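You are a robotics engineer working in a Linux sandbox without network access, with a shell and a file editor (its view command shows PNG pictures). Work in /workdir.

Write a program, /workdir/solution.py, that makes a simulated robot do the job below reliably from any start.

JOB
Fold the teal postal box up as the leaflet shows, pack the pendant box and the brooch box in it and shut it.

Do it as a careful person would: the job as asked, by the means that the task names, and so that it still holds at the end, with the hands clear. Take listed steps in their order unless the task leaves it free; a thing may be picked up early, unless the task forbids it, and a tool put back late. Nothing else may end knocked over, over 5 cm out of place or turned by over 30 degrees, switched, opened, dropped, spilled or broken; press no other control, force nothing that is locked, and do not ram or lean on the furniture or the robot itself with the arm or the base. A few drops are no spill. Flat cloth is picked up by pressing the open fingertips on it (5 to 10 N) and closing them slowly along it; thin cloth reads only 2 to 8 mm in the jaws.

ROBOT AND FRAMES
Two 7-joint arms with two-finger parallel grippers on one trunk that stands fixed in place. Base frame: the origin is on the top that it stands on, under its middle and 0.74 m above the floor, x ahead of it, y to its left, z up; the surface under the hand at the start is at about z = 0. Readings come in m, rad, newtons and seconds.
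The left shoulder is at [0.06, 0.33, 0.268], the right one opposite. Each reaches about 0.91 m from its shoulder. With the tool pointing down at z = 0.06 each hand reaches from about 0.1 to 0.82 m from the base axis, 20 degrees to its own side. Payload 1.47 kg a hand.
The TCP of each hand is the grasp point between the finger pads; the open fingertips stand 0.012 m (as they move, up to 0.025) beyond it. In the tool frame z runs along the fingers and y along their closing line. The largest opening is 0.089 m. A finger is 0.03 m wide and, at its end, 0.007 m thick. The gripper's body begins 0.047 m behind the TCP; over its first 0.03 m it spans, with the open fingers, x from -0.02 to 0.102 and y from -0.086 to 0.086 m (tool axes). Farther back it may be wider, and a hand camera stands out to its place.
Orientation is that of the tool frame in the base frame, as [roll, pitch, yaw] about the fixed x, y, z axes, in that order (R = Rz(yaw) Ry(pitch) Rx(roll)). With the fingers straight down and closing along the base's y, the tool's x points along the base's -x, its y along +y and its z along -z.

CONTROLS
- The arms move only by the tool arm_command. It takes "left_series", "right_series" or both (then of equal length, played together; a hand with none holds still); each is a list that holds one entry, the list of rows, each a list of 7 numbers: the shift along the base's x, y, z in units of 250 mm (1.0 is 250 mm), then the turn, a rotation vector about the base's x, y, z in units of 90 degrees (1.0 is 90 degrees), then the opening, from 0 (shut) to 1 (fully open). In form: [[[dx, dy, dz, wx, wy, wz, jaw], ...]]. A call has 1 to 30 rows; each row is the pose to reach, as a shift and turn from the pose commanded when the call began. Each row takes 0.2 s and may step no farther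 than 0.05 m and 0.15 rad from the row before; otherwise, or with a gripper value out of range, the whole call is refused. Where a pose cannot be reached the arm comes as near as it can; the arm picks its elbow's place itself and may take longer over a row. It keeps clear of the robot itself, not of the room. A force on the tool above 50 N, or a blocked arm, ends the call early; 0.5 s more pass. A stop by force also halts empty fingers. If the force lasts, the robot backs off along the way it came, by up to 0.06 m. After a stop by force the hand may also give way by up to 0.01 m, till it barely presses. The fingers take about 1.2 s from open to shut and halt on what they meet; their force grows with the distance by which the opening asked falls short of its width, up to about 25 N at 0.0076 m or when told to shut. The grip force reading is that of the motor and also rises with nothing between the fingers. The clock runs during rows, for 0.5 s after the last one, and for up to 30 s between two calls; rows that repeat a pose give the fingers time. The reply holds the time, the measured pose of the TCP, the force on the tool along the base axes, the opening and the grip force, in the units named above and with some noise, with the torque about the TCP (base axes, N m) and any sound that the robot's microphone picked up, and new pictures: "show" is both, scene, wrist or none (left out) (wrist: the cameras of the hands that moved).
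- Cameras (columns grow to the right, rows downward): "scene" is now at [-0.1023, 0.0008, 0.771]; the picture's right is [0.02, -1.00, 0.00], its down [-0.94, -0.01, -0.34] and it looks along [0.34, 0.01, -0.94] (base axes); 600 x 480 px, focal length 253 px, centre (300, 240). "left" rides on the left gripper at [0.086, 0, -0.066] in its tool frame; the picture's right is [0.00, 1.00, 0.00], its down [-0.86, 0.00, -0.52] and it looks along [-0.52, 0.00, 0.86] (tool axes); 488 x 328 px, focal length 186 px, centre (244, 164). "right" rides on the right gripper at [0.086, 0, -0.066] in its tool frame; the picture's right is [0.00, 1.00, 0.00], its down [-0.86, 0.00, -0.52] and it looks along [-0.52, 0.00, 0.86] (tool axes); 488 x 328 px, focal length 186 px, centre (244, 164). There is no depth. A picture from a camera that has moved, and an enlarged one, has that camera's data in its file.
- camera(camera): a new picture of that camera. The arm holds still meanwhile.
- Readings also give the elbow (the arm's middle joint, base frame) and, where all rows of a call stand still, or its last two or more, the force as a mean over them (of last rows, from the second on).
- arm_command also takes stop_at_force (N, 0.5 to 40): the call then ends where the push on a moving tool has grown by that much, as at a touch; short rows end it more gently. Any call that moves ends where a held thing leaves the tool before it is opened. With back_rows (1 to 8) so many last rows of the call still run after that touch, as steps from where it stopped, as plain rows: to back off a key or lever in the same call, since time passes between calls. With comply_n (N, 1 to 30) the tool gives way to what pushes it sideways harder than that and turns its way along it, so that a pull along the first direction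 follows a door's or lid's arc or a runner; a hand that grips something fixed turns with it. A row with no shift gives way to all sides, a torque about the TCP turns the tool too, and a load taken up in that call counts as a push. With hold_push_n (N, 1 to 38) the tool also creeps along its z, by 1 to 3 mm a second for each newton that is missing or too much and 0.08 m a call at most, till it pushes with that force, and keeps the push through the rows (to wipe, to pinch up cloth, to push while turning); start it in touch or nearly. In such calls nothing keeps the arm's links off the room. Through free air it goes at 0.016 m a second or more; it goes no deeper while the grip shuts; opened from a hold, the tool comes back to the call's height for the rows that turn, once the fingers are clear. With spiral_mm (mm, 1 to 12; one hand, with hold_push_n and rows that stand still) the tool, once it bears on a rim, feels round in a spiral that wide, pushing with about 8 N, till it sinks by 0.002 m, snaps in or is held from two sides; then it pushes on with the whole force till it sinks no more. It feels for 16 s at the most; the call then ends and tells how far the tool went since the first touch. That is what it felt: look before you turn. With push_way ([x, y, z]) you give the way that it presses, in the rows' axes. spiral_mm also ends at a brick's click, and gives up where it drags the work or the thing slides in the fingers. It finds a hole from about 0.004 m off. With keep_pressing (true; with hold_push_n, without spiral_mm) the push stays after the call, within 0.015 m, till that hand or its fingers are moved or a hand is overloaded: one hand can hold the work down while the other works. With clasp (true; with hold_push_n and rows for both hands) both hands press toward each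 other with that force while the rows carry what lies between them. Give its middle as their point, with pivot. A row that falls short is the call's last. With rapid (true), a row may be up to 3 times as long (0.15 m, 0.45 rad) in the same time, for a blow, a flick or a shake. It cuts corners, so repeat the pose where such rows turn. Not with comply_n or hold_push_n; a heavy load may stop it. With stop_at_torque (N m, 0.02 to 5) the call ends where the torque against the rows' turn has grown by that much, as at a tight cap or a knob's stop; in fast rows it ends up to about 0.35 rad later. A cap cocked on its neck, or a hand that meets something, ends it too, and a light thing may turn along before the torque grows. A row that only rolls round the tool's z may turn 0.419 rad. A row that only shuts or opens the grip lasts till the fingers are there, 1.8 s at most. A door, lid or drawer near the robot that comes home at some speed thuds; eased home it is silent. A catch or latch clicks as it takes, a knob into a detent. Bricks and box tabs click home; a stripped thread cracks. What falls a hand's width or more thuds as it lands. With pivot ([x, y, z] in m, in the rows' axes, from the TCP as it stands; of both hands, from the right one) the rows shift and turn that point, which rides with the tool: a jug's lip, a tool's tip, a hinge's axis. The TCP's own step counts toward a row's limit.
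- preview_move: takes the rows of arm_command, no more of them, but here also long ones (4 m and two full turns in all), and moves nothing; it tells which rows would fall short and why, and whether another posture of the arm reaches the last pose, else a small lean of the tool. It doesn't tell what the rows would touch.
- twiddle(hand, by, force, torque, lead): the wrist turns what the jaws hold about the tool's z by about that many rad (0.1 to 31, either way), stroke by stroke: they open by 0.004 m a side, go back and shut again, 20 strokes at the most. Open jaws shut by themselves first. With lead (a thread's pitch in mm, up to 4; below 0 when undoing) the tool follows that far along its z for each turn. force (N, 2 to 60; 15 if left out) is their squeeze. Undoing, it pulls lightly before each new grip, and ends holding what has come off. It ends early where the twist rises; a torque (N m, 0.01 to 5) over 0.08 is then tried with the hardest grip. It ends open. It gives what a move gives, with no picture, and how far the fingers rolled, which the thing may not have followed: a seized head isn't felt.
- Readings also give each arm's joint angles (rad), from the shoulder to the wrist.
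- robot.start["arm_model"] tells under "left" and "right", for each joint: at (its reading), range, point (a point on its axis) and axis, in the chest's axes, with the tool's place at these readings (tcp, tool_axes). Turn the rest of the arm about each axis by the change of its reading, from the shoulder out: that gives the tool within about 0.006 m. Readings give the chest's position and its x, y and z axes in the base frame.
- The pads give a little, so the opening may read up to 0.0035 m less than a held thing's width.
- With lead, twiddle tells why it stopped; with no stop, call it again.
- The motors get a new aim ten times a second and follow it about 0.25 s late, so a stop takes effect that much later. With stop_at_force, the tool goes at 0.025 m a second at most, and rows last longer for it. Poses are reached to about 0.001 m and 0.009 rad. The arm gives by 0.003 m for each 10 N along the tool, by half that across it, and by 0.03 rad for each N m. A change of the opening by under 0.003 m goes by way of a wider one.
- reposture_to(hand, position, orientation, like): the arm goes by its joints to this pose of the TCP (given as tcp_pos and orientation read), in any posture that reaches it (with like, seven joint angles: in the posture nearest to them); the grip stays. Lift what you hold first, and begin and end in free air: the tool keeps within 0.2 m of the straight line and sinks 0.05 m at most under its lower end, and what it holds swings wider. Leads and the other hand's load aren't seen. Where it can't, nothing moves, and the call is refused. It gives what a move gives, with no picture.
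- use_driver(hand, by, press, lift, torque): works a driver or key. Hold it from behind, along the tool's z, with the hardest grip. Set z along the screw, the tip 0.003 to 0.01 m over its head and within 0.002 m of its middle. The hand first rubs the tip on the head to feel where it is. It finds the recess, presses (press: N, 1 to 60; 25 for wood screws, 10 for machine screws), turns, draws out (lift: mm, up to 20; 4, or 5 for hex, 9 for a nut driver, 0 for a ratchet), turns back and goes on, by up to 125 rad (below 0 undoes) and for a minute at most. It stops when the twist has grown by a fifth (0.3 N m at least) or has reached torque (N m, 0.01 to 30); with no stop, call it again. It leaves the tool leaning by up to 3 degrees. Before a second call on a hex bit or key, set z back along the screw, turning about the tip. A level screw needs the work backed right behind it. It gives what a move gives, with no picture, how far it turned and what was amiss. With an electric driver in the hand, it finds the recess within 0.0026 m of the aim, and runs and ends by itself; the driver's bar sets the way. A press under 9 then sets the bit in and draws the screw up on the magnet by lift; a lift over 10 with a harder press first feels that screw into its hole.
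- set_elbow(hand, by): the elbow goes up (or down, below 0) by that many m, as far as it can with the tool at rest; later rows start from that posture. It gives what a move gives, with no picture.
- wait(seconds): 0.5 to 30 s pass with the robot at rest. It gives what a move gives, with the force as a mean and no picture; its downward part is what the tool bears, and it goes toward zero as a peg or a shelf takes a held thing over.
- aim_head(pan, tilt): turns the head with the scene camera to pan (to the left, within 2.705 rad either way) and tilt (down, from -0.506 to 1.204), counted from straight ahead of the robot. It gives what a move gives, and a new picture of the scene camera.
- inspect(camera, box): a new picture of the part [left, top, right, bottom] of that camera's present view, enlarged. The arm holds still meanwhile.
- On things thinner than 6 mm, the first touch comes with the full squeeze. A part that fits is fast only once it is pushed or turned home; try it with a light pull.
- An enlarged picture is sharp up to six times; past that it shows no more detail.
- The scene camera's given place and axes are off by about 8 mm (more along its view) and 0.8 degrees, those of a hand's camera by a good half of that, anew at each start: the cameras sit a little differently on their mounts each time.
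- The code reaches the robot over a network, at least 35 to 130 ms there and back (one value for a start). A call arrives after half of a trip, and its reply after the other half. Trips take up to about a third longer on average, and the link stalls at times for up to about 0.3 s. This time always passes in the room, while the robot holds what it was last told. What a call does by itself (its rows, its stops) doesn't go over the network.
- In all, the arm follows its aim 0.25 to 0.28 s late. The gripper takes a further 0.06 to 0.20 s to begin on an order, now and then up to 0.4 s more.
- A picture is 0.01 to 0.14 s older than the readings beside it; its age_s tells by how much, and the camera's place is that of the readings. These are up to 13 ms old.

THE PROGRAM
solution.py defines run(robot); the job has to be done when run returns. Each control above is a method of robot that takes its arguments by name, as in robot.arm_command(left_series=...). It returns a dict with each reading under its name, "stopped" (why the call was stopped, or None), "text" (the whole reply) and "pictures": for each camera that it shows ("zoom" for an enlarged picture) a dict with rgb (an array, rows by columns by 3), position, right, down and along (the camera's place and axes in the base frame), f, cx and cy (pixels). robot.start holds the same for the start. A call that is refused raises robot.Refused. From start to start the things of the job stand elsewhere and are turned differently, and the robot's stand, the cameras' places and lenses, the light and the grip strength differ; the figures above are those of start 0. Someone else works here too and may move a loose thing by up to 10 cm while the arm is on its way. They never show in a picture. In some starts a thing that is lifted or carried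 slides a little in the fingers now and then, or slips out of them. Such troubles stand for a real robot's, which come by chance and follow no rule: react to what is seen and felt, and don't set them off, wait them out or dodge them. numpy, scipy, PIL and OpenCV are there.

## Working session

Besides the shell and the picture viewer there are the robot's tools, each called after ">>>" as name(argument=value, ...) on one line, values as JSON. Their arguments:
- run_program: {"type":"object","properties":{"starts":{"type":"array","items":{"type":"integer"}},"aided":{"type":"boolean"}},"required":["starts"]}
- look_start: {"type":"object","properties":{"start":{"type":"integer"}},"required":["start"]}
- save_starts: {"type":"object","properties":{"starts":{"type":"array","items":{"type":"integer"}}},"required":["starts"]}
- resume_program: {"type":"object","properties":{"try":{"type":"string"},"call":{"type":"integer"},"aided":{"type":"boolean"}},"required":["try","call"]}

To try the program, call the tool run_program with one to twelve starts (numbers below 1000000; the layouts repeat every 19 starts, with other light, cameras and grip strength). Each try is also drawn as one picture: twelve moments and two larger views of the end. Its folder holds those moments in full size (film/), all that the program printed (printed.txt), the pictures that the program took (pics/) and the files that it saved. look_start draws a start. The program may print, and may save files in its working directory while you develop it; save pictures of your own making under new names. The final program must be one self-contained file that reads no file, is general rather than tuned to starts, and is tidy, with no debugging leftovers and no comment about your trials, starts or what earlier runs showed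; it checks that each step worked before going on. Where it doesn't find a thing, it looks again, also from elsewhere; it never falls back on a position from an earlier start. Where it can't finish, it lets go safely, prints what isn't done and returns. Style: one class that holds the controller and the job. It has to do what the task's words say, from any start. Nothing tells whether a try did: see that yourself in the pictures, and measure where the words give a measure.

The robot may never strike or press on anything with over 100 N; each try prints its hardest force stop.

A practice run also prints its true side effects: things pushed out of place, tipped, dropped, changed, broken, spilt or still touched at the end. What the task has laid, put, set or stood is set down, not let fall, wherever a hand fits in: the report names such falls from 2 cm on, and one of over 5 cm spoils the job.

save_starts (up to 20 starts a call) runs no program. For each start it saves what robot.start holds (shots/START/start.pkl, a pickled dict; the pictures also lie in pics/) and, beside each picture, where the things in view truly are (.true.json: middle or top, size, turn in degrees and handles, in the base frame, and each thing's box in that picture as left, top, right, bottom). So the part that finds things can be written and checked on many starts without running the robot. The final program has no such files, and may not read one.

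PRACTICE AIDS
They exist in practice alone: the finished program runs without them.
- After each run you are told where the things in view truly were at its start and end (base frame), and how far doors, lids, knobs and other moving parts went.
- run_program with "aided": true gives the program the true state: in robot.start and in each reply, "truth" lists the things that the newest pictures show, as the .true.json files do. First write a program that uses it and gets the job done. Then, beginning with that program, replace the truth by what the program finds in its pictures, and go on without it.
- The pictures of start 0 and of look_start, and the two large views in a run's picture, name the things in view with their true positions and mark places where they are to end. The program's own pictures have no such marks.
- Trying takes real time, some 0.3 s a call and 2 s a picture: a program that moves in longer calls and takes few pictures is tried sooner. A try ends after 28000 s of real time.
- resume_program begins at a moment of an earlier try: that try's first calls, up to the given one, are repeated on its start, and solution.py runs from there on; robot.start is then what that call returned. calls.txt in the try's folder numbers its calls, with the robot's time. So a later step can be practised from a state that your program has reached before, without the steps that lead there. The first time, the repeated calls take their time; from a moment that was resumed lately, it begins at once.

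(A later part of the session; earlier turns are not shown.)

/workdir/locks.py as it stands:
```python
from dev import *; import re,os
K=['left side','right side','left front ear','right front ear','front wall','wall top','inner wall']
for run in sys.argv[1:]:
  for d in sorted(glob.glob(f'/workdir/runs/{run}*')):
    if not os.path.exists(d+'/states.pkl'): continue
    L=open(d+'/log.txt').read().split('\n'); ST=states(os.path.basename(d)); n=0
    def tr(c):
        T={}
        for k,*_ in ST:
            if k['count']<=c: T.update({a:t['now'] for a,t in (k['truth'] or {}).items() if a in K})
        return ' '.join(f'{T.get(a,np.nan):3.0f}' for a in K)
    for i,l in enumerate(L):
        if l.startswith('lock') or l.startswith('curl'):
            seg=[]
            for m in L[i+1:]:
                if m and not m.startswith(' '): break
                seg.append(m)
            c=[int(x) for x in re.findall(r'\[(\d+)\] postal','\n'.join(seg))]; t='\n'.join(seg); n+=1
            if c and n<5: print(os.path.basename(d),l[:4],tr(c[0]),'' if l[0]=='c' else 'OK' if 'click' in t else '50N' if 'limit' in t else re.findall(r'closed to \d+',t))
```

```bash
cd /workdir && grep -n -B9 -A5 "STOP 617" runs/075_start28/log.txt | cut -c1-170; awk '$1>=610 && $1<=620' runs/075_start28/trace.txt | cut -c1-130; grep -n -B8 -A12 "STOP 320" runs/075_start21/log.txt | cut -c1-170;  awk '$1>=314 && $1<=322' runs/075_start21/trace.txt | cut -c1-130; grep -n -B4 -A3 "closed to" runs/075_start23/log.txt | cut -c1-170; python locks.py 075
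```

```text
78-   [563] postal  q0.79 174,-163,266 tilt33 err 1.9 -0.2 0.8 fl=56(52) reared
79-set the body down with the left hand
80-   [572] postal  q0.77 174,-163,266 tilt33 err 1.4 -0.2 0.7 reared
81-   [581] postal  q0.76 173,-165,266 err 0.8 -1.0 0.2
82-pack the pendant box with the left hand
83-   [587] postal  q0.65 174,-163,265 err -1.4 0.1 -0.6
84-   [595] pendant q0.75 403,550,91 err 0.9 0.3 0.6
85-   [606] pendant q0.79 299,302,44 err 1.4 1.2 -0.8
86-   [611] pendant q0.79 298,304,45 err 0.1 2.8 -0.0
87:   STOP 617 stopped in row 3 (left hand): the force on the tool passed its limit a [-1.5, 1.8, 4.6] [-0.3, 0.0, 0.7]
88-   [621] pendant q0.57 180,-119,-5 err -1.0 -6.5 0.2
89-   [625] postal  q0.70 203,-248,289 err 1.3 0.6 0.3
90-  setback: the left hand was stopped: stopped in row 3 (left hand): the force on the tool passed its limit at 55 N (the readings are from after the stop); the commande
91-pack the pendant box with the left hand
92-   [631] postal  q0.66 202,-246,288 err -0.9 0.3 -0.6
610 l [-473.9   87.4  104. ] w76 [-0.1  0.8  0.6] [-0.7 -0.2  1.1] 0.12 -0.70 -0.01 2.96 -0.01 0.88 -0.69
612 l [-475.2   85.3   29.2] w76 [-0.3 -0.3 -1.3] [ 0.6  0.5 -0.4] 0.12 -0.40 -0.02 3.05 -0.01 0.49 -0.68
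613 l [-474.4   86.6    4.4] w76 [-0.7  0.2 -0.3] [ 1.   0.7 -0.2] 0.12 -0.26 -0.02 3.06 -0.01 0.34 -0.68
614 l [-473.7   85.7    6.3] w51 [-0.7 -0.6  2.5] [ 0.5 -0.1  0.6] 0.12 -0.30 -0.01 3.06 -0.01 0.39 -0.67
615 l [-30.2  -0.8  60.2] w51 [-0.7 -0.6 -0.1] [-0.8  0.2  0.3] 0.79 0.28 0.54 2.19 -0.21 0.72 -0.17
616 l [-30.1  -0.8  60.1] w51 [-0.3 -0.  -0.3] [-0.3  0.2  0.5] 0.79 0.28 0.54 2.19 -0.21 0.72 -0.17
617 l [-20.9   4.3  44.9] w51 [-1.7 -1.6  4.6] [ 0.  -0.3  0.7] 0.85 0.31 0.49 2.21 -0.32 0.63 -0.07
619 l [-22.2   4.5  99.4] w57 [ 0.1 -0.2  0.5] [-0.1  0.2 -0.9] 0.80 0.20 0.55 2.17 -0.20 0.77 -0.17
620 l [-21.7   4.1  99.2] w89 [ 0.5 -0.4  0.9] [ 0.3 -0.9 -0.4] 0.81 0.22 0.54 2.18 -0.22 0.75 -0.15
41-   [262] postal  q0.81 318,-188,390 err 0.2 -0.2 -0.3
42-   [275] postal  q0.79 318,-188,390 err 0.1 -0.2 -0.5 rbe=89(87)
43-fold the right side with the right hand
44-   [281] postal  q0.85 318,-188,389 err -0.5 -0.7 -0.7
45-      peek rs=90
46-   [293] postal  q0.83 319,-187,389 err -0.5 -0.8 0.2 rs=85(84)
47-curl the front wall with the right hand
48-   [300] postal  q0.86 320,-187,389 err 0.4 -1.4 0.3
49:   STOP 320 stopped in row 4 (right hand): the force on the tool changed by as muc [-0.2, 1.8, 3.7] [0.8, 0.0, 0.1]
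50-   [326] postal  q0.88 321,-189,389 err 0.3 -1.1 -0.7 wt=13(8)
51-  setback: the right hand was stopped: stopped in row 4 (right hand): the force on the tool changed by as much as was asked; the commanded pose now lies on the row's l
52-curl the front wall with the right hand
53-   [331] postal  q0.87 321,-189,389 err 0.4 -1.1 -0.7
54-   [358] postal  q0.87 322,-190,389 err 0.2 -0.8 -0.6 fw=50(47) ls=76(74) rs=79
55-lock the front wall with the right hand
56-   [367] postal  q0.80 322,-190,389 err 0.1 -0.8 -0.6
57-   [379] postal  q0.82 322,-192,389 err 0.0 -0.9 0.4
58-   [390] postal  q0.65 310,-174,390 err 0.8 -1.1 0.6 wt=49 ls=83 rs=86(84)
59-  setback: the fingers closed to 34 mm, not to 10 mm
60-lock the front wall with the right hand
61-   [395] postal  q0.81 310,-174,389 err -0.1 -0.9 0.3
314 r [   1.  -175.5    1.2] w26 [-1.3  9.6 31.4] [ -2.1 -10.1   0.3] -0.01 0.04 -0.02 2.70 -0.01 0.39 1.04
315 r [  -0.7 -130.4   56.4] w25 [-0.2  7.1 30.6] [-0.2  0.  -0.2] 0.03 -0.13 -0.05 2.65 0.26 0.74 0.84
316 r [  -0.6 -121.7   58.1] w25 [-0.2  7.8 31.2] [ 0.6  0.4 -0.2] 0.04 -0.13 -0.06 2.64 0.29 0.78 0.82
317 r [ -0.3 -49.2  56.4] w25 [ 0.6  6.6 30.4] [-0.1  0.   0.5] 0.12 -0.18 0.01 2.72 0.46 0.79 0.84
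318 r [  -1.8 -164.3   64.9] w25 [-0.4  6.5 30. ] [ 0.6  0.5 -0.3] -0.03 -0.02 -0.14 2.49 0.33 0.92 0.65
319 r [  -0.9 -180.5    4.6] w25 [ 0.8  6.9 30.5] [0.5 0.2 0.5] -0.01 0.04 -0.04 2.69 0.01 0.41 1.01
320 r [  -0.7 -175.7    4.8] w25 [0.7 1.7 3.7] [ 0.7 -0.4  0.1] -0.00 0.03 -0.03 2.70 0.00 0.41 1.03
322 r [  -0.1 -174.6  100.4] w31 [-0.4 -0.3  2.2] [ 0.7 -0.4  0.1] -0.01 -0.26 -0.02 2.63 -0.01 0.76 1.04
97-   [657] postal  q0.65 231,233,162 err 2.2 0.2 0.3
98-   [663] brooch  q1.00 299,400,-90 err -1.1 1.2 0.3
99-   [669] brooch  q0.83 229,432,0 err -1.6 0.5 0.0
100-   [673] postal  q0.71 233,233,162 err 0.1 -0.2 -0.3 fl=44(48) lbe=91(86)
101:  setback: the fingers closed to 0 mm, not to 50 mm
102-pack the brooch box with the right hand
103-   [680] postal  q0.64 231,233,162 err 2.1 0.0 0.2 fl=52(48)
104-   [688] brooch  q0.75 230,431,-0 err -0.9 0.1 -0.1
075_start19 curl  82  83  85  83   0  -0  -0 
075_start19 lock  82  82  85  83  32  48   1 OK
075_start21 curl  82  84  83  84   0  -0  -0 
075_start21 curl  82  84  83  84   0   8   0 
075_start21 lock  74  78  83  85  47  13   1 ['closed to 34']
075_start21 lock  82  84  83  85  51  50   2 OK
075_start23 curl  82  82  83  84   0   0  -0 
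075_start23 lock  82  81  83  84  27  47   1 OK
075_start24 curl  82  84  85  84   0  -0  -0 
075_start24 lock  82  84  85  85  29  54   1 OK
075_start25 curl  82  82  83  82   0   0  -0 
075_start25 lock  82  81  84  82  30  52   1 OK
075_start26 curl  82  82  84  86   0  -0  -0 
075_start26 lock  82  82  84  86  30  51   1 OK
075_start27 curl  83  82  84  83   0  -0   0 
075_start27 lock  82  82  83  83  29  46   1 OK
075_start28 curl  83  82  82  83   0   0  -0 
075_start28 lock  82  79  82  83  31  50   1 OK
```

```bash
cd /workdir && sh mk2.sh && wc -l src/*.py && cat src/a_head.py src/b_class.py src/c_arms.py
```

```text
   245 src/a_head.py
    39 src/b_class.py
   166 src/c_arms.py
    61 src/d_shape.py
   328 src/e_vision.py
   187 src/f_motion.py
   132 src/g_plan.py
   421 src/h_tasks.py
   377 src/i_job.py
    81 src/z_dev.py
  2037 total
"""Fold the teal postal box, pack the pendant box and the brooch box in it and shut it.

Lengths are in mm and angles in degrees; only joint angles are in rad. The box frame has its
origin under the middle of the box's floor, with u to the right, v toward the lid and z up. A
pose on the table is (x, y, yaw). A way point gives the middle between the fingertips, the
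tool's axes and the opening.
"""
import itertools
import re
from collections import Counter, namedtuple
from functools import partial

import cv2
import numpy as np
from scipy import ndimage, optimize, sparse
from scipy.sparse.csgraph import dijkstra
from scipy.spatial import cKDTree
from scipy.spatial.transform import Rotation

HANDS = ('left', 'right')
OTHER = {'left': 'right', 'right': 'left'}
SIDE = {'left': -1, 'right': 1}
OPEN = 89.0
UP = np.array([0.0, 0.0, 1.0])

TABLE = (1200, 800)
LEAFLET = (420, 193, 265, 134)  # width, depth, height, run of the sloping sheet
ITEMS = {'pendant box': (52, 78, 18), 'brooch box': (50, 50, 18)}
CARD = 3.0
MAST_SLANT = -0.275
SHYNESS = 10  # the robot refuses to swing an arm closer than this to the other
SLOTS = -20  # a hand that presses on the floor ahead of this v may catch in the tabs' slots
BOX = 'postal box'
STYLES = ((0, 0), (0.7, 0), (-0.7, 0))

# Grips on a small box, the best first: the lean, whether lengthwise, and how far off its middle
GRIPS = ((0, 0, 0), (0, 1, 0), (25, 0, 0), (25, 1, 5), (25, 0, 18), (40, 0, 10), (40, 1, 5))
BEARINGS = np.arange(0, 360, 45)

# The creases that the inner wall's tabs hold fast
LOCKED = {'front wall': 89.5, 'wall top': 83, 'inner wall': 96.5,
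          **{f'{name} {part}': 89.5 for name in SIDE for part in ('side', 'front ear')}}

Way = namedtuple('Way', 'tip axes opening')
Panel = namedtuple('Panel', 'parent hinge outward outline')
Solid = namedtuple('Solid', 'planes cut edges rim points')
View = namedtuple('View', 'camera position axes f centre shape colours hidden')
Option = namedtuple('Option', 'hold path act')
Task = namedtuple('Task', 'name options shapes done')
Fit = namedtuple('Fit', 'quality pose shape')
Errand = namedtuple('Errand', 'score hand posture balls grip width poses heights')
Plan = namedtuple('Plan', 'option hand postures balls')


def cos(angle):
    return np.cos(np.radians(angle))


def sin(angle):
    return np.sin(np.radians(angle))


def ray(angle):
    return np.stack([cos(angle), sin(angle)], -1)


def turn(vector):
    """The rotation matrix of a rotation vector in degrees."""
    return Rotation.from_rotvec(np.radians(vector)).as_matrix()


def turn_between(first, second):
    """The rotation vector, in degrees, that takes the first axes to the second."""
    return np.degrees(Rotation.from_matrix(second @ np.swapaxes(first, -1, -2)).as_rotvec())


def spin(yaw):
    return turn(np.multiply.outer(yaw, UP))


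def wrap(angle, period=360):
    return (angle + period / 2) % period - period / 2


def tool(camera, toward=0, lean=0):
    """Tool axes: fingers down, the hand camera at a bearing, the top leaning toward another."""
    return turn(lean * np.r_[ray(toward + 90), 0]) @ spin(camera) @ np.diag([1.0, -1.0, -1.0])


def way(point, axes, opening, corner=(0, 0)):
    """The way point that puts a corner (tool x, y) of the fingertips' plane on a point."""
    return Way(np.asarray(point, float) - axes[:, :2] @ corner, axes, opening)


def touching(point, normal, axes, opening):
    """The way point at which the fingertips touch a face at a point."""
    corners = np.array([(x, y * (opening / 2 + 6.5)) for x in (-15, 15) for y in (-1, 1)])
    heights = corners @ (normal @ axes[:, :2])
    weights = np.exp((heights.min() - heights) / 0.3)
    return way(point, axes, opening, weights @ corners / weights.sum())


def raised(point, height):
    return point._replace(tip=point.tip * [1, 1, 0] + height * UP)


def lifted(point, height):
    return point._replace(tip=point.tip + np.multiply.outer(height, UP))


def place(points, pose):
    """Points of a thing in the base frame, for one pose or an array of them."""
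    pose = np.asarray(pose, float)
    return points @ np.swapaxes(spin(pose[..., 2]), -1, -2) + (pose * [1, 1, 0])[..., None, :]


def local(points, pose):
    return (points - [pose[0], pose[1], 0]) @ spin(pose[2])


def placed(point, pose):
    return Way(place(point.tip[None], pose)[..., 0, :], spin(pose[..., 2]) @ point.axes,
               point.opening)


def between(first, second, share):
    return Way(first.tip + share * (second.tip - first.tip),
               turn(share * turn_between(first.axes, second.axes)) @ first.axes,
               first.opening + share * (second.opening - first.opening))


def spaced(path, step, swing):
    """A path with way points put in, so that none is over a step or a swing from the last."""
    points = [path[0]]
    for first, second in zip(path, path[1:]):
        count = int(max(np.linalg.norm(second.tip - first.tip) / step,
                        np.linalg.norm(turn_between(first.axes, second.axes)) / swing) - 1e-6) + 1
        points += [between(first, second, (i + 1) / count) for i in range(count)]
    return points


def pose_change(first, second):
    return np.concatenate([(second - first)[..., :2], wrap(second - first)[..., 2:]], -1)


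def pose_distance(first, second):
    return np.linalg.norm(pose_change(first, second) * [1, 1, 3], axis=-1)


def finger_reach(opening):
    """How far the fingertips stand beyond the TCP; they swing on 55 mm links."""
    return np.sqrt(55 ** 2 - (opening / 2 - 9.035) ** 2) - 30.04


def block_distance(points, middle, half):
    beyond = np.abs(points - middle) - half
    return np.linalg.norm(np.maximum(beyond, 0), axis=-1) + np.minimum(beyond.max(-1), 0)


def gap(first, second):
    """The least gap between two sets of balls (x, y, z, radius)."""
    first, second = np.float32(first), np.swapaxes(np.float32(second), -1, -2)
    squares = ((first[..., :3] ** 2).sum(-1, keepdims=True) - 2 * first[..., :3] @ second[..., :3, :]
               + (second[..., :3, :] ** 2).sum(-2, keepdims=True))
    return ((np.sqrt(np.abs(squares)) - second[..., 3:, :]).min(-1) - first[..., 3]).min(-1)


def thinned(points, cell):
    """One of the points from each cell of a grid, the outermost."""
    points = points[np.argsort(-np.linalg.norm(points, axis=1))]
    return points[np.sort(np.unique(points // cell, axis=0, return_index=True)[1])]


def as_balls(points):
    return np.concatenate([points, np.zeros_like(points[..., :1])], -1)


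def blank():
    """The panels of the flat blank, each with the crease that joins it to its parent."""
    def mirrored(half):
        return half + [(-u, v) for u, v in half[::-1]]

    panels = {
        'floor': Panel(None, (0, 64), 270, mirrored([(86.5, -64), (86.5, 64)])),
        'front wall': Panel('floor', (0, -64), 270, mirrored([(87.5, -64), (87.5, -109.2)])),
        'wall top': Panel('front wall', (0, -109.2), 270,
                          mirrored([(86, -109.2), (86, -115.7)])),
        'inner wall': Panel('wall top', (0, -115.7), 270,
                            mirrored([(83.5, -115.7), (81, -158.5)])),
        'back wall': Panel('floor', (0, 64), 90, mirrored([(86, 64), (86, 109.3)])),
        'lid': Panel('back wall', (0, 109.3), 90, mirrored([(82, 109.3), (82, 227)])),
        'flap': Panel('lid', (0, 227), 90, mirrored([(76, 227), (65.5, 264)]))}
    for name, s in SIDE.items():
        side, outward = f'{name} side', 90 - 90 * s
        panels[side] = Panel('floor', (86.5 * s, 0), outward, [
            (u * s, v) for u, v in [(86.5, -61), (131, -61), (131, 61), (86.5, 61)]])
        for ear, t, tip in (('front', -1, 119), ('back', 1, 113)):
            panels[f'{name} {ear} ear'] = Panel(side, (109 * s, 61 * t), 180 - 90 * t, [
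                (u * s, v * t) for u, v in
                [(89.5, 61), (129.5, 61), (129.5, tip - 20), (120.5, tip), (89.5, tip)]])
        panels[f'{name} wing'] = Panel('lid', (82 * s, 181), outward, [
            (u * s, v) for u, v in
            [(82, 115), (94, 120), (104, 130), (118.5, 156), (118.5, 206), (82, 220)]])
    return panels


def solid(outline, height, creases=()):
    """A convex prism: its planes, which of them show cut card, and samples of its shape."""
    corners = np.array(outline, float)
    planes, cut, edges, rim = [(0, 0, 1, height), (0, 0, -1, 0)], [False, False], [], []
    for first, second in zip(corners, np.roll(corners, -1, 0)):
        length = np.linalg.norm(second - first)
        along = (second - first) / length
        normal = np.array([along[1], -along[0]])
        normal *= np.sign(normal @ (first - corners.mean(0)))
        planes.append((*normal, 0, normal @ first))
        cut.append(bool(creases) and not any(
            np.abs((np.array([first, second]) - hinge) @ ray(outward)).max() < 0.1
            for hinge, outward in creases))
        count = int(length / 4) + 1
        edges += [(*(first + along * length * (i + 0.5) / count), z, *along, 0)
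                  for i in range(count) for z in (0, height)]
        rim += [(*point, height)
                for point in np.linspace(first, second, int(length / 40) + 1, endpoint=False)]
    low, high = corners.min(0), corners.max(0)
    grid = np.array(list(itertools.product(
        *(np.linspace(a + 1, b - 1, int((b - a) / 18) + 2) for a, b in zip(low, high)), [height])))
    planes = np.array(planes, float)
    inside = (grid @ planes[:, :3].T <= planes[:, 3]).all(1)
    return Solid(planes, np.array(cut), np.array(edges), np.array(rim), grid[inside])


PANELS = blank()
SOLIDS = {name: solid(panel.outline, CARD, [(other.hinge, other.outward)
                                            for other in PANELS.values()
                                            if other is panel or other.parent == name])
          for name, panel in PANELS.items()}
SOLIDS.update({name: solid([(a / 2, b / 2), (-a / 2, b / 2), (-a / 2, -b / 2), (a / 2, -b / 2)], c)
               for name, (a, b, c) in ITEMS.items()})


class Setback(Exception):
    """A step didn't go as planned."""


class BoxFolder:
    """The controller of both arms, and the job."""

    def __init__(self, robot):
        self.robot = robot
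        self.reading = robot.start
        self.arms = {hand: self.read_arm(hand) for hand in HANDS}
        self.aim = {hand: self.measured(hand) for hand in HANDS}
        self.mounts = {camera: np.zeros(6) for camera in ('scene', *HANDS)}
        self.greys = {camera: (np.zeros(2), 120) for camera in self.mounts}
        self.table = np.array([100.0, 0.0, 90.0])
        self.edge_heights = np.zeros(4)
        self.leaflet = None
        self.poses = dict.fromkeys([BOX, *ITEMS])
        self.folds = dict.fromkeys([*PANELS, 'reared'], 0.0)
        self.barred = {hand: [] for hand in HANDS}
        self.bad_places = []
        self.tries = Counter()
        self.stops = {hand: self.free_postures(hand) for hand in HANDS}

    @property
    def pose(self):
        return self.poses[BOX]

    def joints(self, hand):
        return np.array([self.reading[f'{hand}_joint angles']])

    def measured(self, hand):
        axes = Rotation.from_euler('xyz', self.reading[f'{hand}_orientation']).as_matrix()
        opening = np.clip(self.reading[f'{hand}_gripper_width'] * 1000, 0, OPEN)
        tcp = np.array(self.reading[f'{hand}_tcp_pos']) * 1000
        return Way(tcp + axes[:, 2] * finger_reach(opening), axes, opening)

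    def tip(self, hand):
        return local(self.measured(hand).tip, self.pose)

    def force(self, hand):
        return self.reading[f'{hand}_force'] @ spin(self.pose[2])

    # Arms and clearances

    def read_arm(self, hand):
        model, chest = self.robot.start['arm_model'][hand], self.robot.start['chest position']
        points = (np.array(model['point']) + chest) * 1000
        axes = np.array(model['axis'])
        axes /= np.linalg.norm(axes, axis=1, keepdims=True)
        twists = np.zeros((7, 4, 4))
        twists[:, :3, :3] = np.cross(np.eye(3), axes[:, None])
        twists[:, :3, 3] = np.cross(points, axes)
        end = np.eye(4)
        end[:3, :3] = Rotation.from_matrix(np.transpose(model['tool_axes'])).as_matrix()
        end[:3, 3] = (np.array(model['tcp']) + chest) * 1000
        return {'points': points, 'axes': axes, 'twists': twists, 'end': end,
                'at': np.array(model['at']), 'range': np.array(model['range'])}

    def links(self, hand, joints):
        """Points and directions of the joints' axes, the TCP and the tool's axes."""
        arm, frame, points, axes = self.arms[hand], np.eye(4), [], []
        for i, twist in enumerate(arm['twists']):
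            angle = (joints[:, i] - arm['at'][i])[:, None, None]
            frame = frame @ (np.eye(4) + np.sin(angle) * twist
                             + (1 - np.cos(angle)) * (twist @ twist))
            points.append(frame[:, :3, :3] @ arm['points'][i] + frame[:, :3, 3])
            axes.append(frame[:, :3, :3] @ arm['axes'][i])
        frame = frame @ arm['end']
        return np.stack(points, 1), np.stack(axes, 1), frame[:, :3, 3], frame[:, :3, :3]

    @staticmethod
    def jacobian(points, axes, tcp):
        """How fast each joint shifts (in m) and turns (in rad) the tool."""
        return np.concatenate([np.cross(axes, tcp[:, None] - points) / 1000, axes], 2)

    def follow(self, hand, joints, point, rounds=3, free=np.ones(7)):
        """Joint angles at a way point, by least joint motion, as the robot itself moves."""
        tcp = point.tip - point.axes[..., 2] * finger_reach(point.opening)
        for done in range(rounds + 1):
            points, axes, at, now = self.links(hand, joints)
            miss = np.c_[(tcp - at) / 1000, np.radians(turn_between(now, point.axes))]
            if done == rounds or np.abs(miss).max() < 3e-4:
                break
            rates = self.jacobian(points, axes, at) * free[:, None]
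            square = np.swapaxes(rates, 1, 2) @ rates + 1e-5 * np.eye(6)
            step = (rates @ np.linalg.solve(square, miss[..., None]))[..., 0]
            joints = joints + step * np.minimum(1, 0.4 / np.abs(step).max(1, keepdims=True))
        return joints, np.abs(miss).max(1) < 4e-3

    def posture(self, hand, point, style=(0, 0)):
        """Joint angles at a way point; style is the elbow's swivel and the forearm's roll."""
        tip, axes = np.reshape(point.tip, (-1, 3)), np.reshape(point.axes, (-1, 3, 3))
        out = tip - 270 * axes[:, :, 2] - self.arms[hand]['points'][0]
        bearing = np.arctan2(out[:, 1], out[:, 0])
        far = np.hypot(out[:, 0], out[:, 1])
        joints = np.zeros((len(tip), 7))
        joints[:, 0] = SIDE[hand] * bearing - style[0]
        joints[:, 1] = np.interp(far, (200, 700), (-0.4, 0.8))
        joints[:, 2], joints[:, 4] = style
        joints[:, 3] = np.interp(far, (200, 700), (2.9, 1.4))
        joints[:, 5] = np.interp(far, (200, 700), (0.6, 1.0))
        camera = np.arctan2(axes[:, 1, 0], axes[:, 0, 0])
        joints[:, 6] = SIDE[hand] * (bearing - camera) + style[1]
        joints, found = self.follow(hand, joints, Way(tip, axes, point.opening), 12,
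                                    np.arange(7) != 2)
        joints[:, ::2] = wrap(joints[:, ::2], 2 * np.pi)
        return joints, found

    def joint_room(self, hand, joints):
        """What is left, in rad, before a joint limit or a stretched, singular or barred posture."""
        low, high = self.arms[hand]['range'].T
        room = np.minimum(joints - low, high - joints)
        room[:, 3] = 2 * np.minimum(room[:, 3], joints[:, 3] - 0.82)
        rates = self.jacobian(*self.links(hand, joints)[:3])
        weakest = np.sqrt(np.abs(np.linalg.eigvalsh(np.swapaxes(rates, 1, 2) @ rates)[:, 0]))
        return np.min([room.min(1), 5 * (weakest - 0.015),
                       *(np.abs(joints - barred).max(1) - 0.15 for barred in self.barred[hand])], 0)

    @staticmethod
    def hand_balls(point):
        """Balls that fill the gripper; the first four are the fingers."""
        half, back = point.opening / 2, finger_reach(point.opening)
        balls = [(0, s * (half + 4), -z, 15) for z in (12, 34) for s in (-1, 1)]
        balls += [(0, s * (half + 24), -54, 18) for s in (-1, 1)]
        balls += [(0, s * (half / 2 + 32), -back - 55, 20) for s in (-1, 1)]
        balls += [(x, y, z - back, r) for x, y, z, r in (
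            (1, -24, -73, 28), (1, 24, -73, 28), (1, -22, -102, 30), (1, 22, -102, 30),
            (0, 0, -132, 42), (0, 0, -172, 42), (0, 0, -212, 43), (0, 0, -254, 44),
            (-42, 0, -93, 21), (-42, 0, -110, 21), (88, 0, -83, 27), (54, 0, -108, 20))]
        balls = np.array(balls, float)
        middles = balls[:, :3] @ np.swapaxes(point.axes, -1, -2) + point.tip[..., None, :]
        return np.concatenate([middles, balls[:, 3:] + 0 * middles[..., :1]], -1)

    @staticmethod
    def arm_balls(hand, points, axes):
        """Seventeen balls that fill the arm; the first five are its foot and shoulder."""
        shoulder, upper, elbow, wrist = (points[:, i] for i in (1, 2, 3, 4))
        hump, along = -SIDE[hand] * axes, SIDE[hand] * axes[:, 4]
        balls = [(shoulder - UP * z, r) for z, r in ((245, 62), (170, 52), (90, 54), (0, 58))]
        balls += [(shoulder - 85 * hump[:, 1], 56),
                  (0.7 * shoulder + 0.3 * upper - 75 * hump[:, 1], 58),
                  (0.5 * shoulder + 0.5 * upper - 25 * hump[:, 1], 58), (0.2 * shoulder + 0.8 * upper, 52),
                  (elbow, 56), (elbow + 75 * hump[:, 3], 60),
                  (wrist - 270 * along + 35 * hump[:, 3], 58)]
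        balls += [(wrist - d * along, 46) for d in (210, 160, 110)]
        balls += [(wrist - 60 * along + 35 * hump[:, 5], 44), (wrist + 55 * hump[:, 5], 42),
                  (wrist, 42)]
        return np.stack([np.c_[middle, np.full(len(points), r)] for middle, r in balls], 1)

    def balls(self, hand, joints, opening):
        """Balls that fill an arm and its gripper, for each set of joint angles."""
        points, axes, tcp, now = self.links(hand, joints)
        point = Way(tcp + now[..., 2] * finger_reach(opening), now, opening)
        return np.concatenate([self.arm_balls(hand, points, axes), self.hand_balls(point)], 1)

    def balls_now(self, hand):
        return self.balls(hand, self.joints(hand), self.measured(hand).opening)[0]

    def leaflet_distance(self, points):
        width, depth, height, run = LEAFLET
        a, b, z = np.moveaxis(local(points, self.leaflet), -1, 0)
        front = (z * run - b * height) / np.hypot(run, height)
        beyond = np.stack([np.abs(a) - width / 2, np.max([front, b - depth, z - height], 0)])
        return np.linalg.norm(np.maximum(beyond, 0), axis=0) + np.minimum(beyond.max(0), 0)

    def beyond_edges(self, points):
        """How far points lie beyond the table's four edges."""
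        a, b, _ = np.moveaxis(local(points, self.table), -1, 0)
        return np.stack([a, b, -a, -b], -1) - np.tile(TABLE, 2) / 2

    def room(self, balls, ignore=()):
        """The gap between balls and the walls, the leaflet, the mast and the small boxes."""
        points = balls[..., :3]
        x, y, z = np.moveaxis(points, -1, 0)
        over_edges = np.maximum(-self.beyond_edges(points), z[..., None] - self.edge_heights)
        mast = np.min([np.hypot(x - MAST_SLANT * np.maximum(z - 120, 0), y) - 22,
                       np.maximum(np.hypot(x, y) - 52, z - 100),
                       block_distance(points, (-20, 0, 105), (92, 26, 17))], 0)
        flat = z + balls[..., 3] < CARD + 1  # flat card slides under the mast's foot
        distances = [over_edges.min(-1) - 8, np.where(flat, np.inf, mast)]
        if self.leaflet is not None:
            distances.append(self.leaflet_distance(points) - 6)
        distances += [block_distance(local(points, self.poses[item]), 0, np.divide(size, (2, 2, 1)))
                      for item, size in ITEMS.items()
                      if item not in ignore and self.poses[item] is not None]
        return (np.min(distances, 0) - balls[..., 3]).min(-1)

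    def foot(self, hand):
        return np.array([(*self.arms[hand]['points'][0, :2], z, r)
                         for z, r in ((5, 68), (60, 54), (120, 52), (180, 54), (268, 58))])

    def clearance(self, hand, balls, ignore=()):
        """The gap between an arm and all that stands still, but for the postal box."""
        wrist_down, fingers, palm = balls[..., 14:, :], balls[..., 17:21, :], balls[..., 21:, :]
        foot = self.foot(OTHER[hand])
        return np.min([self.room(balls[..., 4:, :], ignore),
                       gap(wrist_down, balls[..., :7, :]) - 12,
                       gap(balls[..., 7:, :], foot) - 8, gap(fingers, foot) - 36,
                       gap(palm, foot) - 22, (palm[..., 2] - palm[..., 3]).min(-1) + 15], 0)

    def box_room(self, points, poses, ignore=()):
        """The gap between points of a box and all else, the table's rim included."""
        balls = as_balls(place(points, poses))
        lying = np.where(points[:, 2] < 8, -self.beyond_edges(balls[..., :3]).max(-1), np.inf)
        feet = np.r_[self.foot('left'), self.foot('right')]
        return np.min([self.room(balls, [*ignore, *self.contents()]), gap(balls, feet),
                       lying.min(-1)], 0)
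```

```bash
cd /workdir && cat src/d_shape.py src/e_vision.py
```

```text
    # The shapes of the things

    def frames(self, thing, pose, folds=None):
        """The axes and origin, in the base frame, of each rigid part of a thing."""
        whole = spin(pose[2]), np.array([pose[0], pose[1], 0.0])
        if thing != BOX:
            on_floor = self.pose is not None and (abs(local(whole[1], self.pose)) < 64).all()
            return {thing: (whole[0], whole[1] + on_floor * CARD * UP)}
        folds = {**self.folds, **(folds or {})}
        folds['floor'] = folds['back wall'] * folds['reared']
        frames = {}
        for name, panel in PANELS.items():
            axes, origin = frames.get(panel.parent, whole)
            bent = axes @ turn(folds[name] * np.r_[ray(panel.outward - 90), 0])
            frames[name] = bent, origin + (axes - bent) @ [*panel.hinge, CARD / 2]
        return frames

    def surface(self, thing, pose=(0, 0, 0), folds=None):
        return np.concatenate([SOLIDS[name].points @ axes.T + origin
                               for name, (axes, origin) in self.frames(thing, pose, folds).items()])

    def rim(self, thing, folds=None):
        """Points along the edges of a thing's parts, in its own frame, corners included."""
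        return np.concatenate([SOLIDS[name].rim @ axes.T + origin for name, (axes, origin)
                               in self.frames(thing, np.zeros(3), folds).items()])

    @staticmethod
    def is_locked(shape):
        return shape['front wall'] > 80 and shape['wall top'] + shape['inner wall'] > 165

    def contents(self):
        """The small boxes that lie in the postal box, clear of where its wings and flap go."""
        return [item for item in ITEMS
                if self.poses[item] is not None and self.folds['inner wall'] > 60
                and (np.abs(local(self.surface(item, self.poses[item]), self.pose)[:, :2])
                     < (76, 48)).all()]

    def note(self, thing, pose):
        """Note a thing's new pose; what is packed goes along with the postal box."""
        for item in self.contents() if thing == BOX else ():
            x, y, yaw = self.poses[item]
            self.poses[item] = (place(local(np.array([(x, y, 0)]), self.pose), pose)[0]
                                + (yaw + pose[2] - self.pose[2]) * UP)
        self.poses[thing] = pose

    @staticmethod
    def shows_face(frames, eye, rays):
        """Which rays first meet a coloured face, rather than a cut edge or nothing."""
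        depth, face = np.full(len(rays), np.inf), np.zeros(len(rays), bool)
        for name, (axes, origin) in frames.items():
            planes = SOLIDS[name].planes
            normals = planes[:, :3] @ axes.T
            rate = rays @ normals.T + 1e-12
            reach = (planes[:, 3] - normals @ (eye - origin)) / rate
            entries = np.where(rate < 0, reach, -np.inf)
            entry = entries.max(1)
            hit = (entry > 0) & (entry < np.minimum(depth, np.where(rate > 0, reach, np.inf).min(1)))
            depth[hit] = entry[hit]
            face[hit] = ~SOLIDS[name].cut[entries[hit].argmax(1)]
        return face

    # Vision

    def eye(self, view, mount=None):
        """A camera's place and axes, corrected for the way it sits on its mount."""
        mount = self.mounts[view.camera] if mount is None else mount
        return view.position + mount[3:] @ view.axes, turn(mount[:3]) @ view.axes

    def project(self, view, points, mount=None):
        position, axes = self.eye(view, mount)
        seen = (points - position) @ axes.T
        return view.centre + view.f * seen[..., :2] / np.maximum(seen[..., 2:], 1e-3)

    def rays(self, view, pixels=None):
        if pixels is None:
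            pixels = np.stack(np.indices(view.shape)[::-1], -1)
        flat = (pixels - view.centre) / view.f
        rays = np.concatenate([flat, np.ones_like(flat[..., :1])], -1) @ self.eye(view)[1]
        return rays / np.linalg.norm(rays, axis=-1, keepdims=True)

    def on_table(self, view):
        """Which pixels look toward the table top."""
        position, rays = self.eye(view)[0], self.rays(view)
        ground = position - rays * position[2] / np.minimum(rays[..., 2:], -1e-3)
        return self.beyond_edges(ground).max(-1) < -10

    @staticmethod
    def sample(image, pixels, outside=0):
        flat = np.clip(pixels, -1e4, 1e4).reshape(-1, 2)
        return ndimage.map_coordinates(image, flat.T[::-1], np.float32, order=1, cval=outside
                                       ).reshape(pixels.shape[:-1])

    def see(self, camera, picture=None):
        """A picture as maps of the colours that matter, and of what the robot hides."""
        picture = picture or self.call('camera', camera=camera)['pictures'][camera]
        view = View(camera, np.array(picture['position']) * 1000,
                    np.array([picture[axis] for axis in ('right', 'down', 'along')]),
                    picture['f'], np.array([picture['cx'], picture['cy']]) - 0.5,
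                    picture['rgb'].shape[:2], None, None)
        position, rays = self.eye(view)[0], self.rays(view).astype(np.float32)
        balls = [ball for hand in HANDS for ball in self.balls_now(hand)]
        balls += [(MAST_SLANT * z, 0, 120 + z, 22) for z in range(0, 560, 20)]
        balls += [(x, 0, 105, 33) for x in range(-95, 60, 25)] + [(0, 0, 5, 56)]
        hidden = np.zeros(view.shape, bool)
        for *middle, radius in balls:
            middle = np.float32(middle - position)
            if middle @ middle > (radius + 15) ** 2:
                hidden |= rays @ middle > np.sqrt(middle @ middle - (radius + 2) ** 2)

        rgb = cv2.GaussianBlur(picture['rgb'].astype(np.float32), (0, 0), 0.7) + 6
        tint = np.log(rgb[..., [0, 2]] / rgb[..., 1:2])
        plain = (np.abs(tint).max(-1) < 0.2) & ~hidden & (rgb.max(-1) < 255)
        top = plain & self.on_table(view)
        if top.sum() > 2000:
            self.greys[camera] = np.median(tint[top], 0), np.median(rgb[top, 1])
        grey, brightness = self.greys[camera]
        red, blue = np.moveaxis(tint - grey, -1, 0)
        dark = (rgb.max(-1) < 0.3 * brightness) & (np.maximum(abs(red), abs(blue)) < 0.2)
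        hidden |= ndimage.binary_dilation(ndimage.binary_opening(dark, iterations=2), iterations=3)
        soft_red, soft_blue = (cv2.GaussianBlur(part, (0, 0), 1.2) for part in (red, blue))
        pale = (np.abs(soft_red - 0.02) < 0.07) & (rgb.max(-1) < 258)
        glare = np.clip((rgb[..., :2].min(-1) - max(212, brightness + 20)) / 28, 0, 1)
        cream = np.clip((-blue - 0.04) / 0.13, 0, 1) * (np.abs(red - 0.03) < 0.16)
        colours = {
            BOX: np.clip((blue - red - 2 * np.abs(blue)) / 0.5 - 0.05, 0, 1),
            'pendant box': np.maximum(cream, glare),
            'brooch box': np.clip(np.minimum(red / 0.28, blue / 0.36), 0, 1),
            'grey': pale & (np.abs(soft_blue) < 0.035),
            'beige': pale & (np.abs(soft_blue + 0.1) < 0.055),
            'green': (soft_red < -0.12) & (soft_blue < -0.15),
            'wood': (soft_red > 0.12) & (soft_blue < -0.2)}
        return view._replace(colours={k: v.astype(np.float32) for k, v in colours.items()},
                             hidden=hidden)

    def covered(self, view, points, grow):
        """The pixels of the convex shape spanned by some points."""
        mask = np.zeros(view.shape, np.uint8)
        pixels = self.project(view, points)
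        pixels = pixels[np.abs(pixels).max(1) < 1e4]
        if len(pixels) > 2:
            cv2.fillConvexPoly(mask, cv2.convexHull(pixels.round().astype(np.int32)), 1)
        return cv2.dilate(mask, np.ones((2 * grow + 1,) * 2)) > 0

    @staticmethod
    def leaflet_points(border=None):
        """Points all over the leaflet's sheet, or along a line that far outside its edge."""
        width, _, height, run = LEAFLET
        a, b = np.meshgrid(np.linspace(-1, 1, 21), np.linspace(-1, 1, 15))
        length = np.hypot(run, height)
        if border is not None:
            rim = np.maximum(abs(a), abs(b)) == 1
            a, b = a[rim] * (1 + 2 * border / width), b[rim] * (1 + 2 * border / length)
        return np.stack([a * width, (b + 1) * run, (b + 1) * height], -1).reshape(-1, 3) / 2

    def masked(self, view, thing):
        """The view with the other known things hidden too."""
        hidden = view.hidden.copy()
        if self.leaflet is not None:
            hidden |= self.covered(view, place(self.leaflet_points(), self.leaflet), 2)
        for item in ITEMS:
            if item != thing and self.poses[item] is not None:
                hidden |= self.covered(view, self.surface(item, self.poses[item]), 2)
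        if thing != BOX and self.pose is not None:
            for name, (axes, origin) in self.frames(BOX, self.pose).items():
                points = SOLIDS[name].edges[:, :3] @ axes.T + origin
                if points[:, 2].max() > 15:
                    hidden |= self.covered(view, points, 1)
        return view._replace(hidden=hidden)

    def search(self, evidence, points, middle, spans, steps, signs=1):
        """The pose that puts points on the best evidence in the views, and how good that is."""
        best, spans, steps = np.array(middle, float), np.array(spans), np.array(steps, float)
        for level in range(3):
            poses = best + np.array(list(itertools.product(
                *(step * np.arange(-(span // step), span // step + 1)
                  for span, step in zip(spans, steps)))))
            few = points[::max(1, len(points) * len(poses) // 3_000_000)]
            scores, areas = np.zeros((2, len(poses)))
            for view, image in evidence:
                distance = np.linalg.norm(view.position - [best[0], best[1], 0])
                image = cv2.GaussianBlur(np.float32(image), (0, 0),
                                         0.5 + 0.4 * steps[0] * view.f / distance)
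                pixels = self.project(view, place(few, poses))
                spread = np.clip(pixels, 0, view.shape[::-1])
                spread -= spread.mean(1, keepdims=True)
                area = np.sqrt(np.abs(np.linalg.det(np.swapaxes(spread, 1, 2) @ spread)))
                scores += area * (self.sample(image, pixels) * signs).mean(1)
                areas += area
            best, spans, steps = poses[scores.argmax()], 1.4 * steps, steps / 3
        return best, scores.max() / (areas[scores.argmax()] + 1e-9)

    def find_table(self, views):
        """The table top, and how high whatever stands beyond each of its edges."""
        cell, half = 8, 150
        ground = np.dstack([*(np.indices((2 * half + 1,) * 2)[::-1] - half) * cell,
                            np.zeros((2 * half + 1,) * 2)])
        seen = {colour: np.max([self.sample(view.colours[colour] * ~view.hidden,
                                            self.project(view, ground)) for view in views], 0)
                for colour in ('grey', 'beige', 'green', 'wood')}
        evidence = seen['grey'] - 0.7 * seen['beige'] - 2 * (seen['green'] + seen['wood'])
        fits = []
        for yaw in range(0, 180):
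            twist = cv2.getRotationMatrix2D((half, half), yaw, 1)
            sums = cv2.blur(cv2.warpAffine(evidence, twist, evidence.shape),
                            (TABLE[0] // cell + 1, TABLE[1] // cell + 1),
                            borderType=cv2.BORDER_CONSTANT)
            _, score, _, spot = cv2.minMaxLoc(sums)
            fits.append((score, *(spin(yaw)[:2, :2] @ (np.array(spot) - half) * cell), yaw))
        self.table = np.array(max(fits)[1:])
        beyond = self.beyond_edges(ground)
        for edge in range(4):
            strip = (np.abs(beyond[..., edge] - 90) < 60) & (np.sort(beyond)[..., -2] < 0)
            wall, bench, drop = (seen[colour][strip].sum() for colour in ('beige', 'green', 'wood'))
            self.edge_heights[edge] = -1000 if drop > max(wall, bench) else \
                250 if bench > wall else 3000

    def find_leaflet(self, views):
        """Seek the leaflet's stand; once it is known, only its edges are fitted anew."""
        evidence = []
        for view in views:
            sheet = np.maximum(view.colours['beige'], view.colours[BOX])
            image = np.where(self.on_table(view), sheet, view.colours[BOX])
            image -= view.colours['grey'] + view.colours['green'] + view.colours['wood']
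            if self.pose is not None:
                image *= ~self.covered(view, self.surface(BOX, self.pose), 1)
            evidence.append((view, image * ~view.hidden))
        pose, score = self.leaflet, 1
        if pose is None:
            pose, score = self.search(evidence, self.leaflet_points(), self.table,
                                      (560, 560, 180), (35, 35, 12))
        if score > 0.1:
            rims = np.array([self.leaflet_points(-7), self.leaflet_points(7)])
            self.leaflet, _ = self.search(evidence, rims.reshape(-1, 3), pose, (42, 42, 10),
                                          (6, 6, 2), np.repeat([1, -1], rims.shape[1]))

    def guesses(self, thing, views):
        """Rough poses, anywhere on the table, at which a thing covers its colour in views."""
        evidence, blobs = [], []
        points = self.surface(thing)
        for view in views:
            colour = view.colours[thing] * (self.on_table(view) | (thing == BOX))
            evidence.append((view, (2 * colour - 1) * ~view.hidden))
            solidly = ndimage.binary_opening(colour * ~view.hidden > 0.6, iterations=2)
            _, _, stats, middles = cv2.connectedComponentsWithStats(np.uint8(solidly))
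            position = self.eye(view)[0]
            for area, line in zip(stats[1:, 4], self.rays(view, middles[1:])):
                reach = (points[:, 2].mean() - position[2]) / line[2]
                share = area * (reach / view.f) ** 2 / np.ptp(points[:, :2], axis=0).prod()
                blobs.append((abs(np.log(share)), position + reach * line))
        size = np.abs(points[:, :2]).max()
        fits = [self.search(evidence, points, (*middle[:2], yaw), (0.5 * size, 0.5 * size, 45),
                            (size / 14 + 2, size / 14 + 2, 9))
                for _, middle in sorted(blobs, key=lambda blob: blob[0])[:3]
                for yaw in range(0, 360, 90)]
        return [pose for pose, score in fits if score > 0.2]

    def outline(self, view, frames):
        """Samples of a thing's edges at which its colour should begin or end in a view."""
        names = np.concatenate([[name] * len(SOLIDS[name].edges) for name in frames])
        edges = np.concatenate([SOLIDS[name].edges for name in frames])
        pixels = self.project(view, self.carried(frames, names, edges[:, :3]))
        along = self.project(view, self.carried(frames, names, edges[:, :3] + edges[:, 3:])) - pixels
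        across = along[:, ::-1] * [1, -1] / (np.linalg.norm(along, axis=1, keepdims=True) + 1e-9)
        keep = np.flatnonzero(self.sample(view.hidden, pixels, 1) < 0.01)

        def face(shift):
            return self.shows_face(frames, self.eye(view)[0],
                                   self.rays(view, pixels[keep] + shift * across[keep]))

        ahead, behind = face(0.6), face(-0.6)
        across[keep[behind]] *= -1
        keep = keep[ahead != behind]
        keep = keep[face(2.2)]  # slivers of a face are lost in the blur
        return names[keep], edges[keep, :3], pixels[keep], across[keep]

    @staticmethod
    def carried(frames, names, points):
        moved = np.empty_like(points)
        for name, (axes, origin) in frames.items():
            mine = names == name
            moved[mine] = points[mine] @ axes.T + origin
        return moved

    def match(self, view, thing, pixels, inward, reach):
        """How far inward the colour really begins at each sample, and how sharply."""
        shifts = np.arange(-reach - 2, reach + 2.1, 0.5)
        line = pixels[:, None] + shifts[:, None] * inward[:, None]
        profile = self.sample(view.colours[thing], line, np.nan)
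        profile[self.sample(view.hidden, line) > 0] = np.nan
        rise, shifts = np.nan_to_num(profile[:, 4:] - profile[:, :-4]), shifts[2:-2]
        peak = (rise * np.exp(-0.5 * (shifts / reach) ** 2))[:, 2:-2].argmax(1) + 2
        weights = np.maximum(rise, 1e-6) ** 2 * (np.abs(shifts - shifts[peak, None]) < 1.6)
        return weights @ shifts / weights.sum(1), rise[np.arange(len(peak)), peak]

    def refine(self, thing, views, pose, shape=None, free=(), cameras=(), reaches=(14, 7, 3, 2),
               least=25):
        """Fit a thing's pose, its free creases and some cameras' mounts to the edges in views.

        The fit's quality is the share of the edges' samples that were met, of some at least.
        """
        shape = shape or self.folds
        start = np.r_[pose, [shape[name] for name in free], np.zeros(6 * len(cameras))]
        doubt = np.r_[15, 15, 8, [8] * len(free), np.tile([0.5] * 3 + [5] * 3, len(cameras))]
        values = start.copy()
        count = 3 + len(free)

        def frames(values):
            return self.frames(thing, values[:3], {**shape, **dict(zip(free, values[3:count]))})

        def misses(values, samples):
            mounts, now = dict(zip(cameras, values[count:].reshape(-1, 6))), frames(values)
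            return np.concatenate([
                ((self.project(view, self.carried(now, names, points), mounts.get(view.camera))
                  - targets) * inward).sum(1) for view, names, points, targets, inward in samples])

        for reach in reaches:
            samples, expected = [], 0
            self.mounts.update(zip(cameras, values[count:].reshape(-1, 6)))
            for view in views:
                names, points, pixels, inward = self.outline(view, frames(values))
                shift, rise = self.match(view, thing, pixels, inward, reach)
                met, expected = rise > 0.15, expected + len(names)
                samples.append((view, names[met], points[met],
                                (pixels + shift[:, None] * inward)[met], inward[met]))
            miss = misses(values, samples)
            rates = np.stack([(misses(values + step, samples) - miss) / step.sum()
                              for step in np.diag(doubt / 100)], 1)
            step = np.zeros(len(values))
            for _ in range(8):
                weights = 0.25 / (1 + ((miss + rates @ step) * 4 / reach) ** 2)
                step = -np.linalg.solve((rates.T * weights) @ rates + np.diag(doubt ** -2.0),
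                                        (rates.T * weights) @ miss + (values - start) / doubt ** 2)
            values = values + step
        self.mounts.update(zip(cameras, values[count:].reshape(-1, 6)))
        met = (np.abs(miss + rates @ step) < 1.2).sum()
        return Fit(met / max(expected, least), values[:3],
                   {**shape, **dict(zip(free, values[3:count]))})

    def support(self, views, pose, shape):
        """How well the views bear out the edges and the area of the box in a pose and shape."""
        frames, total = self.frames(BOX, pose, shape), 0
        for view in views:
            _, _, pixels, inward = self.outline(view, frames)
            total += (np.minimum(self.match(view, BOX, pixels, inward, 1.5)[1], 0.4) - 0.35).sum()
            area = np.any([self.covered(view, SOLIDS[name].edges[:, :3] @ axes.T + origin, 0)
                           for name, (axes, origin) in frames.items()], 0)
            total += (view.colours[BOX][area & ~view.hidden] - 0.5).sum() / 100
        return total

    def fits(self, thing, views, pose, shapes):
        """A thing fitted from a pose: the box in its likeliest shape, on its floor and reared."""
        if thing != BOX:
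            known = pose is self.poses[thing]
            return [self.refine(thing, views, pose, least=25 if known else 65)]
        fits, fast = [], LOCKED if self.is_locked(self.folds) else {}
        free = [name for name in list(PANELS)[1:]
                if name not in fast and max(shape[name] for shape in shapes) > 3]
        for reared in (0, 1) if shapes[-1]['back wall'] > 15 else (0,):
            some = [{**shape, **fast, 'reared': reared} for shape in shapes]
            near = self.refine(BOX, views, pose, some[-1]).pose
            likely = sorted(some, key=partial(self.support, views, near))[-4:]
            fits.append(max((self.refine(BOX, views, near, shape, free, least=100)
                             for shape in likely), key=lambda fit: self.support(views, *fit[1:])))
        return fits

    def find(self, thing, views, shapes=(), anywhere=True):
        """Seek a thing where it was, else anywhere, and note what is found; whether it was."""
        views, changed = [self.masked(view, thing) for view in views], bool(shapes)
        shapes = shapes or [self.folds]
        fits = [Fit(0, None, None)]
        if self.poses[thing] is not None:
            fits += self.fits(thing, views, self.poses[thing], shapes)
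        if anywhere and max(fit.quality for fit in fits) < 0.6:
            fits += [fit for pose in self.guesses(thing, views)
                     for fit in self.fits(thing, views, pose, shapes)]
        best = max(fits, key=lambda fit: fit.quality)
        self.dev(thing, best)
        if best.quality > 0.5:
            self.note(thing, best.pose)
            self.folds = best.shape if changed else {**self.folds, 'reared': best.shape['reared']}
        return best.quality > 0.5

    def check_on(self, item, view):
        """Seek a small box afresh if its place is in plain sight."""
        pixels = None if self.poses[item] is None else self.project(
            view, self.surface(item, self.poses[item]))
        if pixels is None or self.sample(self.masked(view, item).hidden, pixels, 1).mean() < 0.2:
            self.find(item, [view])
```

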